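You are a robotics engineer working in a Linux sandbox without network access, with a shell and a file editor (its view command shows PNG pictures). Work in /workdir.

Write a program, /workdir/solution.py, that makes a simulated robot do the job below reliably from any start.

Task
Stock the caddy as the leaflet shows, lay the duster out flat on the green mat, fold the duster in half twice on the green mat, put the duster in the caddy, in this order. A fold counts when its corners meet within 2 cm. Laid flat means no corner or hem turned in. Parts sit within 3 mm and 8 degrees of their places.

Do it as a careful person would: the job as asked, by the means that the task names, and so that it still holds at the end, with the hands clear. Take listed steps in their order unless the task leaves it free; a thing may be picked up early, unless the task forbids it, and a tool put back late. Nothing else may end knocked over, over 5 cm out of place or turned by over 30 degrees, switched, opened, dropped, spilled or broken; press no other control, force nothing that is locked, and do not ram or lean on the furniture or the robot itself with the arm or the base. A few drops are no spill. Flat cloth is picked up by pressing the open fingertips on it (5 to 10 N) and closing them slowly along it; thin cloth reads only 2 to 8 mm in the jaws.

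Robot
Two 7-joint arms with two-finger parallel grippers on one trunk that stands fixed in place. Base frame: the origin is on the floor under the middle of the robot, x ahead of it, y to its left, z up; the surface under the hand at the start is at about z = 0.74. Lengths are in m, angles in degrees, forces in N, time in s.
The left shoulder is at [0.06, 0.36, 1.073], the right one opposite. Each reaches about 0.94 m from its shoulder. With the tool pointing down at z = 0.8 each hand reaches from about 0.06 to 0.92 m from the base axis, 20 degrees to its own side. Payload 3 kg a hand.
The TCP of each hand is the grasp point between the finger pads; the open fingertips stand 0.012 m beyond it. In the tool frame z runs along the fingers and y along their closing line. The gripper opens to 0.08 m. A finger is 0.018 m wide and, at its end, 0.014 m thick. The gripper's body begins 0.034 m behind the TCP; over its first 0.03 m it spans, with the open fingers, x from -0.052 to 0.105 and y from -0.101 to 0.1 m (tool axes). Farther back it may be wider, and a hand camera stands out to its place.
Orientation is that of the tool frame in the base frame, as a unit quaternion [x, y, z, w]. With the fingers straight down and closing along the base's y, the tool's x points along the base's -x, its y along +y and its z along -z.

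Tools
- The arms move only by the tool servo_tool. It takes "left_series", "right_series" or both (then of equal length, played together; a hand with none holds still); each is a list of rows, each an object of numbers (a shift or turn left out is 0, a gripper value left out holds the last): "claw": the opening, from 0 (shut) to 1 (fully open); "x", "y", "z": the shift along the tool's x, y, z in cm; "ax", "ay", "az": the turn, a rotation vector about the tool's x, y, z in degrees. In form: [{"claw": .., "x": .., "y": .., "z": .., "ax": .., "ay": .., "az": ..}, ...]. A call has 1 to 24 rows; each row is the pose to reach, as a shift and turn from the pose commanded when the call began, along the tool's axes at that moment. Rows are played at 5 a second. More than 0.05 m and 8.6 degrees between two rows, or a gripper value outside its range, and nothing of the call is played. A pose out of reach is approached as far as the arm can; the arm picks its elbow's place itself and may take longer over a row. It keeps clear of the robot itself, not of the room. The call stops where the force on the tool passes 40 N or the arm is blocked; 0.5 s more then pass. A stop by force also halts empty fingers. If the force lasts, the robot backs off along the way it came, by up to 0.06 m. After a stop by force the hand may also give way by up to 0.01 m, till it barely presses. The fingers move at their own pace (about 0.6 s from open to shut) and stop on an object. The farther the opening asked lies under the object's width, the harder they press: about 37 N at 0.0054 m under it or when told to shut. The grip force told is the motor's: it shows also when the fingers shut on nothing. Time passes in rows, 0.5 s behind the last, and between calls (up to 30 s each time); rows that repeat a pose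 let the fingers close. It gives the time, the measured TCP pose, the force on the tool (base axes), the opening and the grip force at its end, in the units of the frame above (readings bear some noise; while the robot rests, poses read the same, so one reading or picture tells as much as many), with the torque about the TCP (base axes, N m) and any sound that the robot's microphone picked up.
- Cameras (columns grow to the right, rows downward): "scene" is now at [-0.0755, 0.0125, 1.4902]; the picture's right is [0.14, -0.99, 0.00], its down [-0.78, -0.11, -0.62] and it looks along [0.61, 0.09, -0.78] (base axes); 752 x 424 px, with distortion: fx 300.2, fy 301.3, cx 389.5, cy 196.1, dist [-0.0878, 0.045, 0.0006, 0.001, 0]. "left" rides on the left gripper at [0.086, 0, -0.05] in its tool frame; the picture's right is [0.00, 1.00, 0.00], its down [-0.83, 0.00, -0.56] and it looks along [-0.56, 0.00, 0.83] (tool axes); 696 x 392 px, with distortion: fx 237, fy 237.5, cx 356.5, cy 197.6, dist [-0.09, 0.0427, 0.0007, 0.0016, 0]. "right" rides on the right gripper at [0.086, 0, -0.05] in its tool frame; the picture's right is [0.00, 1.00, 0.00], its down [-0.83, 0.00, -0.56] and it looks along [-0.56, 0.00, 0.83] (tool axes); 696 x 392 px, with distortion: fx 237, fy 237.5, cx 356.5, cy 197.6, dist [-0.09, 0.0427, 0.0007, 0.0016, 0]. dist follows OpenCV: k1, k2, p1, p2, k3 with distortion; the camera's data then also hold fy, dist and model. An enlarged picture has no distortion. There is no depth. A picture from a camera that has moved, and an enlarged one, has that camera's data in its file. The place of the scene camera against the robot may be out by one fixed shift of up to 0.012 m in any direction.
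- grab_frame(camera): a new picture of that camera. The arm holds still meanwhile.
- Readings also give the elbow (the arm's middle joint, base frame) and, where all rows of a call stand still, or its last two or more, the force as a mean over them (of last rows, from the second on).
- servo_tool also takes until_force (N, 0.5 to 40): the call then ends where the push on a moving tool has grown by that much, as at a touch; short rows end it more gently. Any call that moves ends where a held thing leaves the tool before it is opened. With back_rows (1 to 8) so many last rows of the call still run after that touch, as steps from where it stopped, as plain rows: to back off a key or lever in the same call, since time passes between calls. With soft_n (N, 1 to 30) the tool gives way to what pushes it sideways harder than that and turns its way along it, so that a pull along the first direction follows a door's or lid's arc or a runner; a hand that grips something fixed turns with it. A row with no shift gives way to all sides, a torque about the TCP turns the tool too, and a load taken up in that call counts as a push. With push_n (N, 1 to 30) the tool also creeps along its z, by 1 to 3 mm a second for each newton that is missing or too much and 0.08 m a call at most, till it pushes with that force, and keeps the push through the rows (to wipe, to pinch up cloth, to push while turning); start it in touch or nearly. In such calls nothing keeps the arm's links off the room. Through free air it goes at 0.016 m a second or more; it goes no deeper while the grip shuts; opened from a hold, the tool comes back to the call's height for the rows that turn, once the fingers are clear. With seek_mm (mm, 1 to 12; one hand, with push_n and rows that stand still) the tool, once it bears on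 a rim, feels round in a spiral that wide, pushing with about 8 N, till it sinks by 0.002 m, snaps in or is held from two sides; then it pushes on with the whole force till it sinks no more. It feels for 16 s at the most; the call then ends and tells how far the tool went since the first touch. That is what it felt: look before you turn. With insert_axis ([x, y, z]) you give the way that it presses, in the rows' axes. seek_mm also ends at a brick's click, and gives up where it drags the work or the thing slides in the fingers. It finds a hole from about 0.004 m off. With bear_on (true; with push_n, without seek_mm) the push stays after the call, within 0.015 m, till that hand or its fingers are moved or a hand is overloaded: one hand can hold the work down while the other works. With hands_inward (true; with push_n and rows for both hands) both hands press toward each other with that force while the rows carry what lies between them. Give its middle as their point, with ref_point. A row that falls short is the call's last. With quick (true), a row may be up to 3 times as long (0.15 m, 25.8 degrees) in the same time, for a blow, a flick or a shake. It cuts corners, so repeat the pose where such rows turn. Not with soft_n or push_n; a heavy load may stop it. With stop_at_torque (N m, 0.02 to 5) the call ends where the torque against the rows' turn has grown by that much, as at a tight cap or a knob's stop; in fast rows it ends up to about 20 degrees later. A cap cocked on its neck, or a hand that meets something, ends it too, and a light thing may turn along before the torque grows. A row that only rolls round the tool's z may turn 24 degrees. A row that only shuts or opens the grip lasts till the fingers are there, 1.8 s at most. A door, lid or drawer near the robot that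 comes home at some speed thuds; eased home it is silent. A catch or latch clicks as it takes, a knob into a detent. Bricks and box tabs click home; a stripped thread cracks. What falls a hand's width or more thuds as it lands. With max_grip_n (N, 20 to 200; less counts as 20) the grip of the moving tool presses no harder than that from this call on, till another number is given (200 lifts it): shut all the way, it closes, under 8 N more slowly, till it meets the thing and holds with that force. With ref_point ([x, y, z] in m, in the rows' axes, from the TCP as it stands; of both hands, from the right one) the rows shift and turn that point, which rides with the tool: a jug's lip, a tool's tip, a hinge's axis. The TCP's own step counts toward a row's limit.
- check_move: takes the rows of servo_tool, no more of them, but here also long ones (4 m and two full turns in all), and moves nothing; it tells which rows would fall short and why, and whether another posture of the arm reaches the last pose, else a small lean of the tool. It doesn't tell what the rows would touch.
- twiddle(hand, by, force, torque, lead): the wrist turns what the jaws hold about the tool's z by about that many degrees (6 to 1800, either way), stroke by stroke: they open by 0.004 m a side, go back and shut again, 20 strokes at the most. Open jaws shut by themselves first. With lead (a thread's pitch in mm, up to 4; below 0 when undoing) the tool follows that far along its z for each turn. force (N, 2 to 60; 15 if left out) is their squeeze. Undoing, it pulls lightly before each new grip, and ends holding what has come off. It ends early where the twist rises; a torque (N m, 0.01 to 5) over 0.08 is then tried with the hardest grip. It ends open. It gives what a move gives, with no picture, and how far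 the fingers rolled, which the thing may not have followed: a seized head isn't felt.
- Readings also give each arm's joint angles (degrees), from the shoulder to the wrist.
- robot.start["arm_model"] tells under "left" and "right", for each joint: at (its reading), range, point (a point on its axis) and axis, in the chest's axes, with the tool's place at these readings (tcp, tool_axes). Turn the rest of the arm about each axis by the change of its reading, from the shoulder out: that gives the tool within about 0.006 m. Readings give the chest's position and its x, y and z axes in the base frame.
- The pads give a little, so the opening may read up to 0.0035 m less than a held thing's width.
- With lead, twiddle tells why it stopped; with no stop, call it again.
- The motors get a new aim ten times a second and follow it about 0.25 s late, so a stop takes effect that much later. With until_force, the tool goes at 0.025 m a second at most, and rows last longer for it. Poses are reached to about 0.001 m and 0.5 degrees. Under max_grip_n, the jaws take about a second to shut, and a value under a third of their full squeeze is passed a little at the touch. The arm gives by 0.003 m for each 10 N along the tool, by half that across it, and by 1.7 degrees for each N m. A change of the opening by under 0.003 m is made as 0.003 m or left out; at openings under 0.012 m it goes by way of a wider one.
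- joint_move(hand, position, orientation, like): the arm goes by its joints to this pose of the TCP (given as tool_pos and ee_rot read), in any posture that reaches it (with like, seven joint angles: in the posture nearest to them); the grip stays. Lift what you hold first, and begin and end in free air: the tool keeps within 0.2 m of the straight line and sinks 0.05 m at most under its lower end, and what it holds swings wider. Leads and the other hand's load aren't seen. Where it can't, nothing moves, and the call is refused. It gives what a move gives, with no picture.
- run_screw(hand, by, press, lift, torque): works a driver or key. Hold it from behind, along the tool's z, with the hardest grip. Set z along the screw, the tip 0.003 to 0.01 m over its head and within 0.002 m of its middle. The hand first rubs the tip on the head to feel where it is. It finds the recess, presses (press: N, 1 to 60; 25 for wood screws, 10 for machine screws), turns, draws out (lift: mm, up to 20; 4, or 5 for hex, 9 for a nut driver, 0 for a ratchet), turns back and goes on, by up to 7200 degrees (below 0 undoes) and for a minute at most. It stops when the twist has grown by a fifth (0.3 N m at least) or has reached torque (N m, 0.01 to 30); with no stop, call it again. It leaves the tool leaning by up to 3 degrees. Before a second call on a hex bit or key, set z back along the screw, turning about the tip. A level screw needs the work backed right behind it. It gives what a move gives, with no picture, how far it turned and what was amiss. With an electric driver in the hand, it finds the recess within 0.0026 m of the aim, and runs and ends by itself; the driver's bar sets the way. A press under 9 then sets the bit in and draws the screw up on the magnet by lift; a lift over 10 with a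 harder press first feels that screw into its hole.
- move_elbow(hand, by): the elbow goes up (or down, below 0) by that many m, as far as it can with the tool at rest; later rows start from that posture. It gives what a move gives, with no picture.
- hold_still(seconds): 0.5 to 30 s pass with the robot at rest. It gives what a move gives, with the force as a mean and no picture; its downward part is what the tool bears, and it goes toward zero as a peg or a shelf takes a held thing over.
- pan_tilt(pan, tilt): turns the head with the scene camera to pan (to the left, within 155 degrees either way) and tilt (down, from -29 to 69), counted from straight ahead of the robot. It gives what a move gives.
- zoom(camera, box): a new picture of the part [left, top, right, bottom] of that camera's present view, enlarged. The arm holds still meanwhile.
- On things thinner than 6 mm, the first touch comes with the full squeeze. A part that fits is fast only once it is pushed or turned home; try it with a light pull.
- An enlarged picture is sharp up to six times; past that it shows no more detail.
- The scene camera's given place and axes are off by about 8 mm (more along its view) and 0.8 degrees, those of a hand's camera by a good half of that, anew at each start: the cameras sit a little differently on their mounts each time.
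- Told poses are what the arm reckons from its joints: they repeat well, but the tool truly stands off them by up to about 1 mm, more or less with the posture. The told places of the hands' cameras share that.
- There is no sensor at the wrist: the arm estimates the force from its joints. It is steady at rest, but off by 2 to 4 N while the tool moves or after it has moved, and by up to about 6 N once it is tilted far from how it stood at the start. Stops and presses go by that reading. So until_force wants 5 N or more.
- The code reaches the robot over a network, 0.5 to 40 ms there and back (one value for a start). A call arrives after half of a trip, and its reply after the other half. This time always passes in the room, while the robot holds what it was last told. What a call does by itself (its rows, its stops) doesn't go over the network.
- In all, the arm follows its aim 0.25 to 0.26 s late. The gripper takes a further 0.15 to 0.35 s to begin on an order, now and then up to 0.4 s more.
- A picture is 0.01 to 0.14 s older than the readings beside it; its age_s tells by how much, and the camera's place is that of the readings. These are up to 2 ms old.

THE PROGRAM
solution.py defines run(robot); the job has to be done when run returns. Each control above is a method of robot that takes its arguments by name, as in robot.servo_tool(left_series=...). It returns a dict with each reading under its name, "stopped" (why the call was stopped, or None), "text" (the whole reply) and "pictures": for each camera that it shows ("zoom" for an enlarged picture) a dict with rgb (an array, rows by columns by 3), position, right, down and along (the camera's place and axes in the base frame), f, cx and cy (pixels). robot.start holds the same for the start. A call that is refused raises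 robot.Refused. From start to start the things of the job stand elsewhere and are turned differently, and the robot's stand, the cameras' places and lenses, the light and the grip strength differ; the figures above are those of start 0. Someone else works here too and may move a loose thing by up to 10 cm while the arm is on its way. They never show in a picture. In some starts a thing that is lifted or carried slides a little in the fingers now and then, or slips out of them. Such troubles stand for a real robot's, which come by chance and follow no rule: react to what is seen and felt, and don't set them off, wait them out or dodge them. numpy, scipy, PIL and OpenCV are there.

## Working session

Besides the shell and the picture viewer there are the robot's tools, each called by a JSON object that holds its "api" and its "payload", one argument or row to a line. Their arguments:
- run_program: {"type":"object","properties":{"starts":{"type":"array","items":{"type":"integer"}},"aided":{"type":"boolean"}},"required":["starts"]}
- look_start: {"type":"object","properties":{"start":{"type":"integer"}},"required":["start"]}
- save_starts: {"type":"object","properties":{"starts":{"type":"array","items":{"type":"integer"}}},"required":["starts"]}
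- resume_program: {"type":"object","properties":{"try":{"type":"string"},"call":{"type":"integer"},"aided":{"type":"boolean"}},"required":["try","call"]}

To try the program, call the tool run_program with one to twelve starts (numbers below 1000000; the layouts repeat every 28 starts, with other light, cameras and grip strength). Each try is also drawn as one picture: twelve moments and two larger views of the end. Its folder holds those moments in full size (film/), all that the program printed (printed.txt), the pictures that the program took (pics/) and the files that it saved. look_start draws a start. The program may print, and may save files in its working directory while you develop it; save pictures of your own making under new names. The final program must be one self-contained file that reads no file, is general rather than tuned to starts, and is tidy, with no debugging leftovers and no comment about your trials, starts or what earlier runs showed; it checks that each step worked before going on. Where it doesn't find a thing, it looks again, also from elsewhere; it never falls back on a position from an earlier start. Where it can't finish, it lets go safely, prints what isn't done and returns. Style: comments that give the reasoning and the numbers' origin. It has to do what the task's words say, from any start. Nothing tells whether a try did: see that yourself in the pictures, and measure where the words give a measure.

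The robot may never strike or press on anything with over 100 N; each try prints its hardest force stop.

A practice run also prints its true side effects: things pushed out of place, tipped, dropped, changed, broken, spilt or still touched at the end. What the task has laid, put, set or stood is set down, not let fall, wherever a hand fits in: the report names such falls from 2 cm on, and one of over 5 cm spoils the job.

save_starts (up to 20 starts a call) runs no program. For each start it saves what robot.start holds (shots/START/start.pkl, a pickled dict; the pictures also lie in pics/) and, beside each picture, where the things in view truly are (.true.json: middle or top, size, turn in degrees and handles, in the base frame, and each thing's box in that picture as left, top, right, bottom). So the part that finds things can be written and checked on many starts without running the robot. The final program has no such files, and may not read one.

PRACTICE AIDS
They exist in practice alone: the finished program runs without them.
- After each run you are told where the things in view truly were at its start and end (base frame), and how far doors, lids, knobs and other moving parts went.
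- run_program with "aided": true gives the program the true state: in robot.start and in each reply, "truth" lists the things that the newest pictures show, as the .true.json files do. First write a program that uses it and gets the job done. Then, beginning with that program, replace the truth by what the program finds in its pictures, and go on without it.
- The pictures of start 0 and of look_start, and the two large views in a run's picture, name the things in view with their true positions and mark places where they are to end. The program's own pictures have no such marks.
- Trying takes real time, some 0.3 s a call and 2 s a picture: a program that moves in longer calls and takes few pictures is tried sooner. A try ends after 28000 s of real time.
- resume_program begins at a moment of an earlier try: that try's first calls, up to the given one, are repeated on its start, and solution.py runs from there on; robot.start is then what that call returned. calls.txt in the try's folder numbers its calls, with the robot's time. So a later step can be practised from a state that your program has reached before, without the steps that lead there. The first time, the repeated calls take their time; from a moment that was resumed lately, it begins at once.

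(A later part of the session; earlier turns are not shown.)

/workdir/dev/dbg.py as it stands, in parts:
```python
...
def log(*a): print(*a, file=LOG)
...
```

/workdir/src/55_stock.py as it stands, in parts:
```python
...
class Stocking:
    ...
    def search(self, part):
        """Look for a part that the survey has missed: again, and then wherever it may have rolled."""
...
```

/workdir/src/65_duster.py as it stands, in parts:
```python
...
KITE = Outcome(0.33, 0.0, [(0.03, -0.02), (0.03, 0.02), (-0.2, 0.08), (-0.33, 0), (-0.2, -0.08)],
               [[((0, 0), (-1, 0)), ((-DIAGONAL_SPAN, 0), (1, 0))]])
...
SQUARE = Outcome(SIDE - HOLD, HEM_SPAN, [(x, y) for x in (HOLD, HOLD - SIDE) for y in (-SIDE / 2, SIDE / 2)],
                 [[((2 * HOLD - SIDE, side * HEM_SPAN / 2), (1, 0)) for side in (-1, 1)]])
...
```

View /workdir/view/m.png

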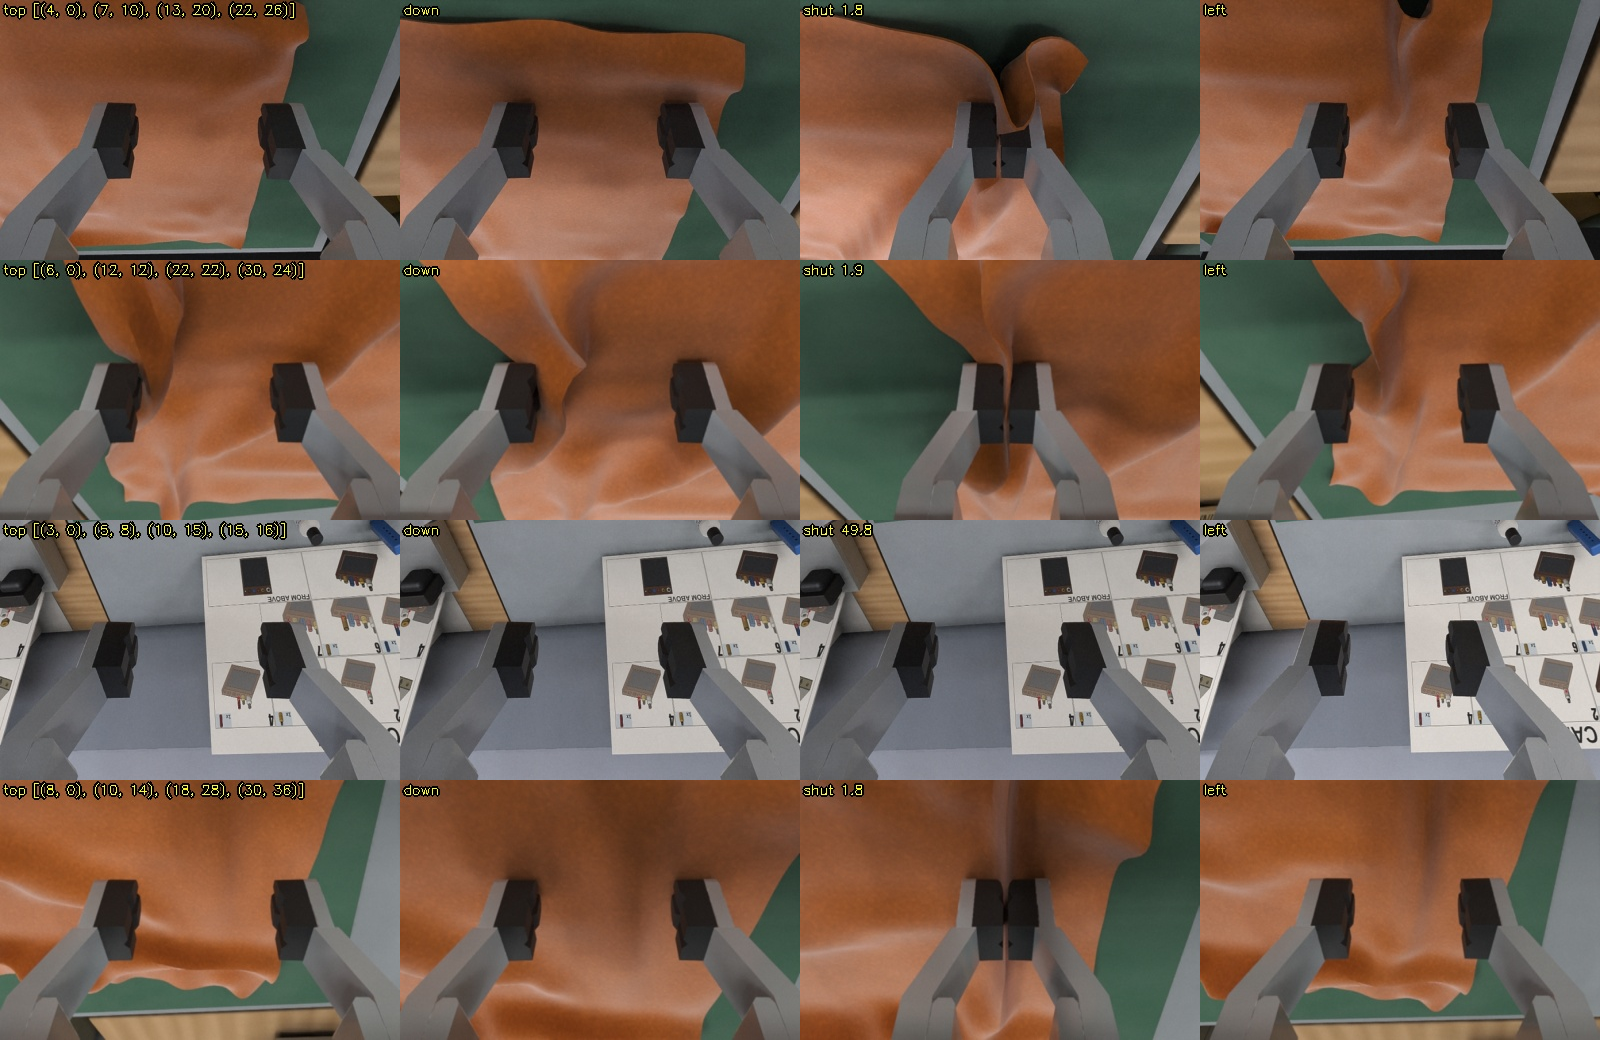

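```bash
cd /workdir && cat > dev/who.py <<'E'
import sys,glob,re,numpy as np
for f in sorted(glob.glob('/workdir/runs/%s_start*/log.txt'%sys.argv[1]),key=lambda f:int(re.search(r'start(\d+)',f)[1])):
    out=[]; op=''; K=None
    for l in open(f):
        if m:=re.search(r'plan \d span.* (KITE|TRI|SQUARE)',l): op=m[1][0]
        if 'plan fold' in l: op='F'
        if m:=re.search(r'truth open \S+ top \S+ (\[\[.*?\]\])',l): K=np.array(eval(m[1]))
        if m:=re.search(r'take True (.*)',l):
            out.append(op+'('+' '.join('c%d:%d%s'%(np.argmin(d:=np.linalg.norm(K[:,:2]-e[1],axis=1)),d.min(),'' if e[2]=='slide' else 'x') for e in eval(m[1]))+')')
    print(re.search(r'start(\d+)',f)[1],':',' '.join(out[:6]))
E
python3 dev/who.py 047; python3 dev/zv.py 330 1:6 047_start1 047_start15 047_start11 047_start4
```

```text
0 : K(c1:22) T(c3:24 c1:10) S(c0:4 c3:22) S(c0:19 c1:27) S(c3:31 c2:32) S(c0:30 c1:30)
1 : K(c0:16) T(c2:24 c0:18) S(c3:1 c2:20) S(c3:30 c0:32) S(c2:33 c1:9) S(c3:33 c0:31)
2 : K(c0:24) T(c0:20 c2:24) S(c1:22 c2:18) S(c0:28 c3:35) S(c1:32 c2:35) S(c0:36 c3:38)
4 : K(c0:23) T(c0:21 c2:24) S(c1:22 c0:20) S(c0:34 c1:34) S(c3:20 c0:34) S(c1:35 c2:28)
5 : K(c2:20) T(c0:21 c2:27) S(c1:17 c0:19) S(c2:29 c1:9) S(c0:37 c3:33) S(c1:29 c2:31)
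7 : K(c1:22) S(c3:23 c1:25) S(c3:13 c0:24) K(c1:24) T(c3:12 c1:22) S(c2:21 c1:19)
9 : K(c1:23) T(c3:22 c1:18) S(c2:22 c3:23) S(c0:34 c1:32) F(c3:34 c2:34) F(c3:51)
11 : K(c1:23) T(c3:30 c1:28) S(c2:25 c3:22) S(c1:23 c0:36) F(c2:34 c3:24) F(c3:51)
14 : K(c1:22) T(c3:27 c1:30) S(c2:12 c3:19) S(c1:32 c2:31) F(c0:33 c3:34) F(c3:49)
15 : K(c0:23) S(c1:26 c0:19) S(c2:34 c3:6) S(c1:25 c0:19) S(c2:37 c3:15) S(c1:22 c0:21)
20 : K(c1:24) T(c3:22 c1:19) S(c2:22 c3:22) S(c1:27 c0:36) S(c2:32 c3:31) F(c1:33 c0:37)
23 : K(c1:22) T(c1:20 c3:25) S(c2:28 c3:25) S(c3:23 c0:34) S(c1:27 c2:30) S(c0:33 c3:33)
```

View /workdir/view/m.png

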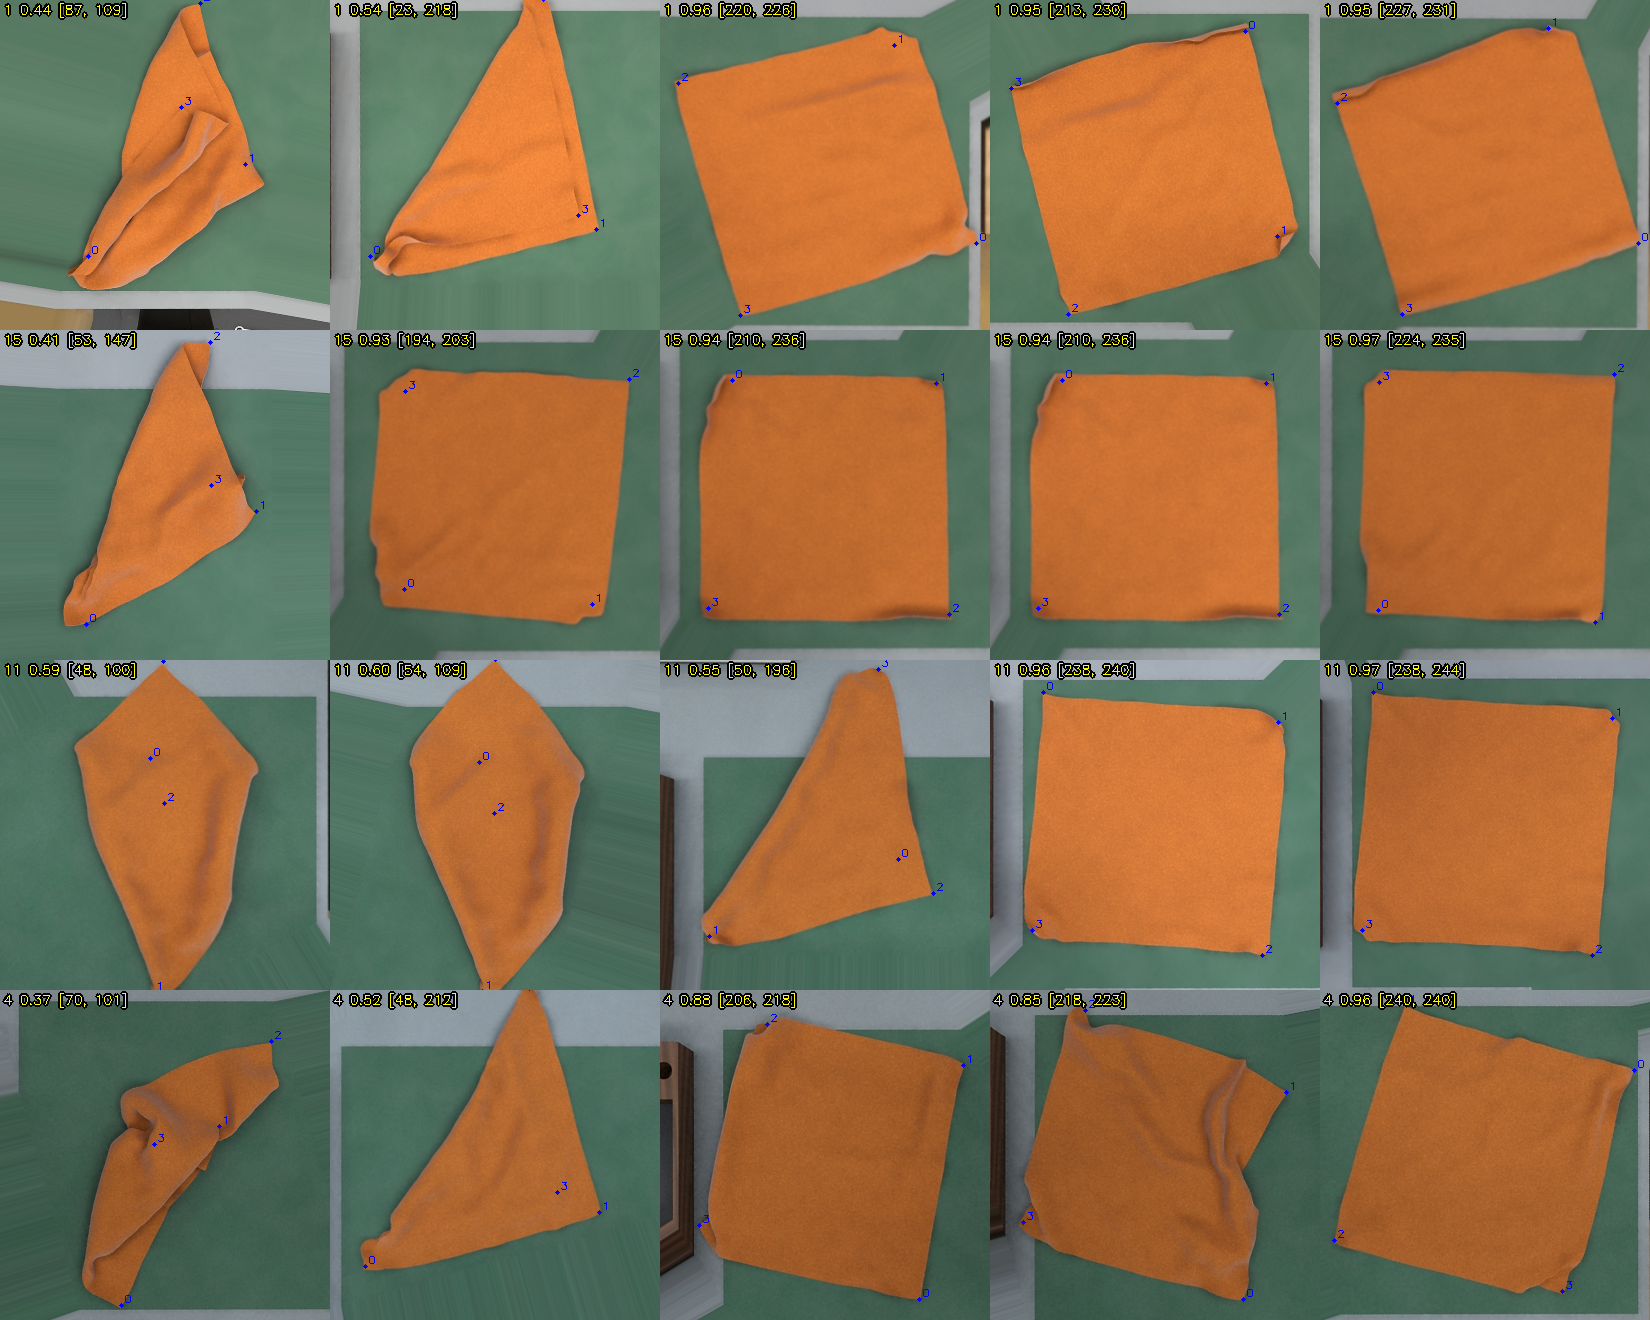

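```bash
cd /workdir && for r in 027 028 029 031 032 035; do echo "== $r"; grep -h "take" runs/${r}_start*/log.txt | grep -o "take \(True\|False\)\|'tip', [0-9.]*\|'slide', [0-9.]*" | tr '\n' ' ' | sed 's/take /\n/g' | sed "s/'//g; s/,//g" | grep tip | tr '\n' ';' | cut -c1-900; echo; done; grep -n "def tip_grip" -A12 runs/029_start0/solution.py runs/032_start0/solution.py | cut -c1-220 | head -50; grep -n "Grip(" runs/028_start0/solution.py | cut -c1-200
```

```text
== 027
True tip 3.5 ;True tip 3.1 ;True tip 2.0 ;False tip 30.1 tip 29.7 ;True tip 2.2 ;False tip 29.7 tip 30.0 ;False tip 30.5 tip 29.7 ;True tip 4.6 ;True tip 1.8 ;True tip 2.5 ;True tip 3.2 ;True tip 2.3 ;True tip 3.0 ;True tip 2.9 ;True tip 2.1 ;True tip 1.8 ;True tip 2.6 ;False tip 30.0 tip 29.8 ;False tip 30.0 tip 30.0 ;True tip 2.9 ;True tip 1.9 ;True tip 3.1 ;True tip 2.9 ;True tip 2.5 ;True tip 2.2 tip 3.1 ;False tip 50.4 ;True tip 3.2 ;True tip 6.6 ;True tip 2.2 tip 2.6 ;True tip 4.6 ;True tip 4.1 ;True tip 2.9 ;True tip 5.2 ;True tip 4.2 ;True tip 2.3 ;True tip 3.8 ;True tip 2.3 ;True tip 2.3 ;False tip 30.0 tip 30.0 ;True tip 3.0 tip 2.3 ;

== 028

== 029

== 031
True tip 1.7 ;True tip 2.0 ;True tip 2.1 ;True tip 2.0 ;True tip 2.2 ;True tip 1.8 ;True tip 2.1 ;True tip 2.1 ;True tip 2.4 ;True tip 1.9 ;True tip 8.8 ;True tip 1.8 ;True tip 2.2 ;True tip 1.9 ;True tip 2.6 ;True tip 1.7 ;True tip 1.9 ;

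== 032
False tip 30.0 ;False tip 30.0 ;False tip 30.0 ;True tip 0.8 ;True slide 1.9 tip 2.3 ;

== 035
False slide 29.9 tip 29.9 ;True slide 1.6 tip 2.1 ;True slide 1.5 tip 2.1 ;True slide 1.7 tip 3.6 ;

runs/032_start0/solution.py:1515:def tip_grips(tip, extra):
runs/032_start0/solution.py-1516-    """Ways of taking a tip, the best first: from the front, from half the side, and across it."""
runs/032_start0/solution.py-1517-    point = tip.point + (math.sqrt(2) * INSET + extra) * tip.inward
runs/032_start0/solution.py-1518-    grips = [hem_grip(point - hold * inward, inward, hold) for hold, inward in
runs/032_start0/solution.py-1519-             ((math.sqrt(2) * INSET + extra, tip.inward), *((HOLD + extra, way(heading(tip.inward) + off)) for off in (-45, 45)))]
runs/032_start0/solution.py-1520-    return grips + [Grip(point, leftward(tip.inward), 0.036)]
runs/032_start0/solution.py-1521-
runs/032_start0/solution.py-1522-
runs/032_start0/solution.py-1523-def closer(paths, slack):
runs/032_start0/solution.py-1524-    """The paths of two hands, brought nearer to each other by `slack`; that of one hand as it is."""
runs/032_start0/solution.py-1525-    if len(paths) == 1:
runs/032_start0/solution.py-1526-        return paths
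runs/032_start0/solution.py-1527-    return {hand: [(p + slack / 2 * unit(q - p), R) for (p, R), (q, _) in zip(paths[hand], paths[other(hand)])] for hand in paths}
1499:    return Grip(edge + hold * inward, inward, opening, opening / 2, tilt)
1504:    return Grip(tip.point + 0.015 * tip.inward, way(heading(tip.inward) + closing), 0.04)
```

```bash
cd /workdir && python3 - <<'E'
import glob,cv2,numpy as np
rows=[]
for r in ['028_start0','028_start1','028_start14','028_start19','029_start2','029_start8']:
    fs=sorted(glob.glob('runs/%s/t[0-9][0-9].jpg'%r))[:6]
    ims=[cv2.resize(cv2.imread(f),(270,270)) for f in fs]
    while len(ims)<6: ims.append(np.zeros((270,270,3),np.uint8))
    rows.append(np.hstack(ims))
cv2.imwrite('view/m.png',np.vstack(rows))
E
```

```text
(no output)
```

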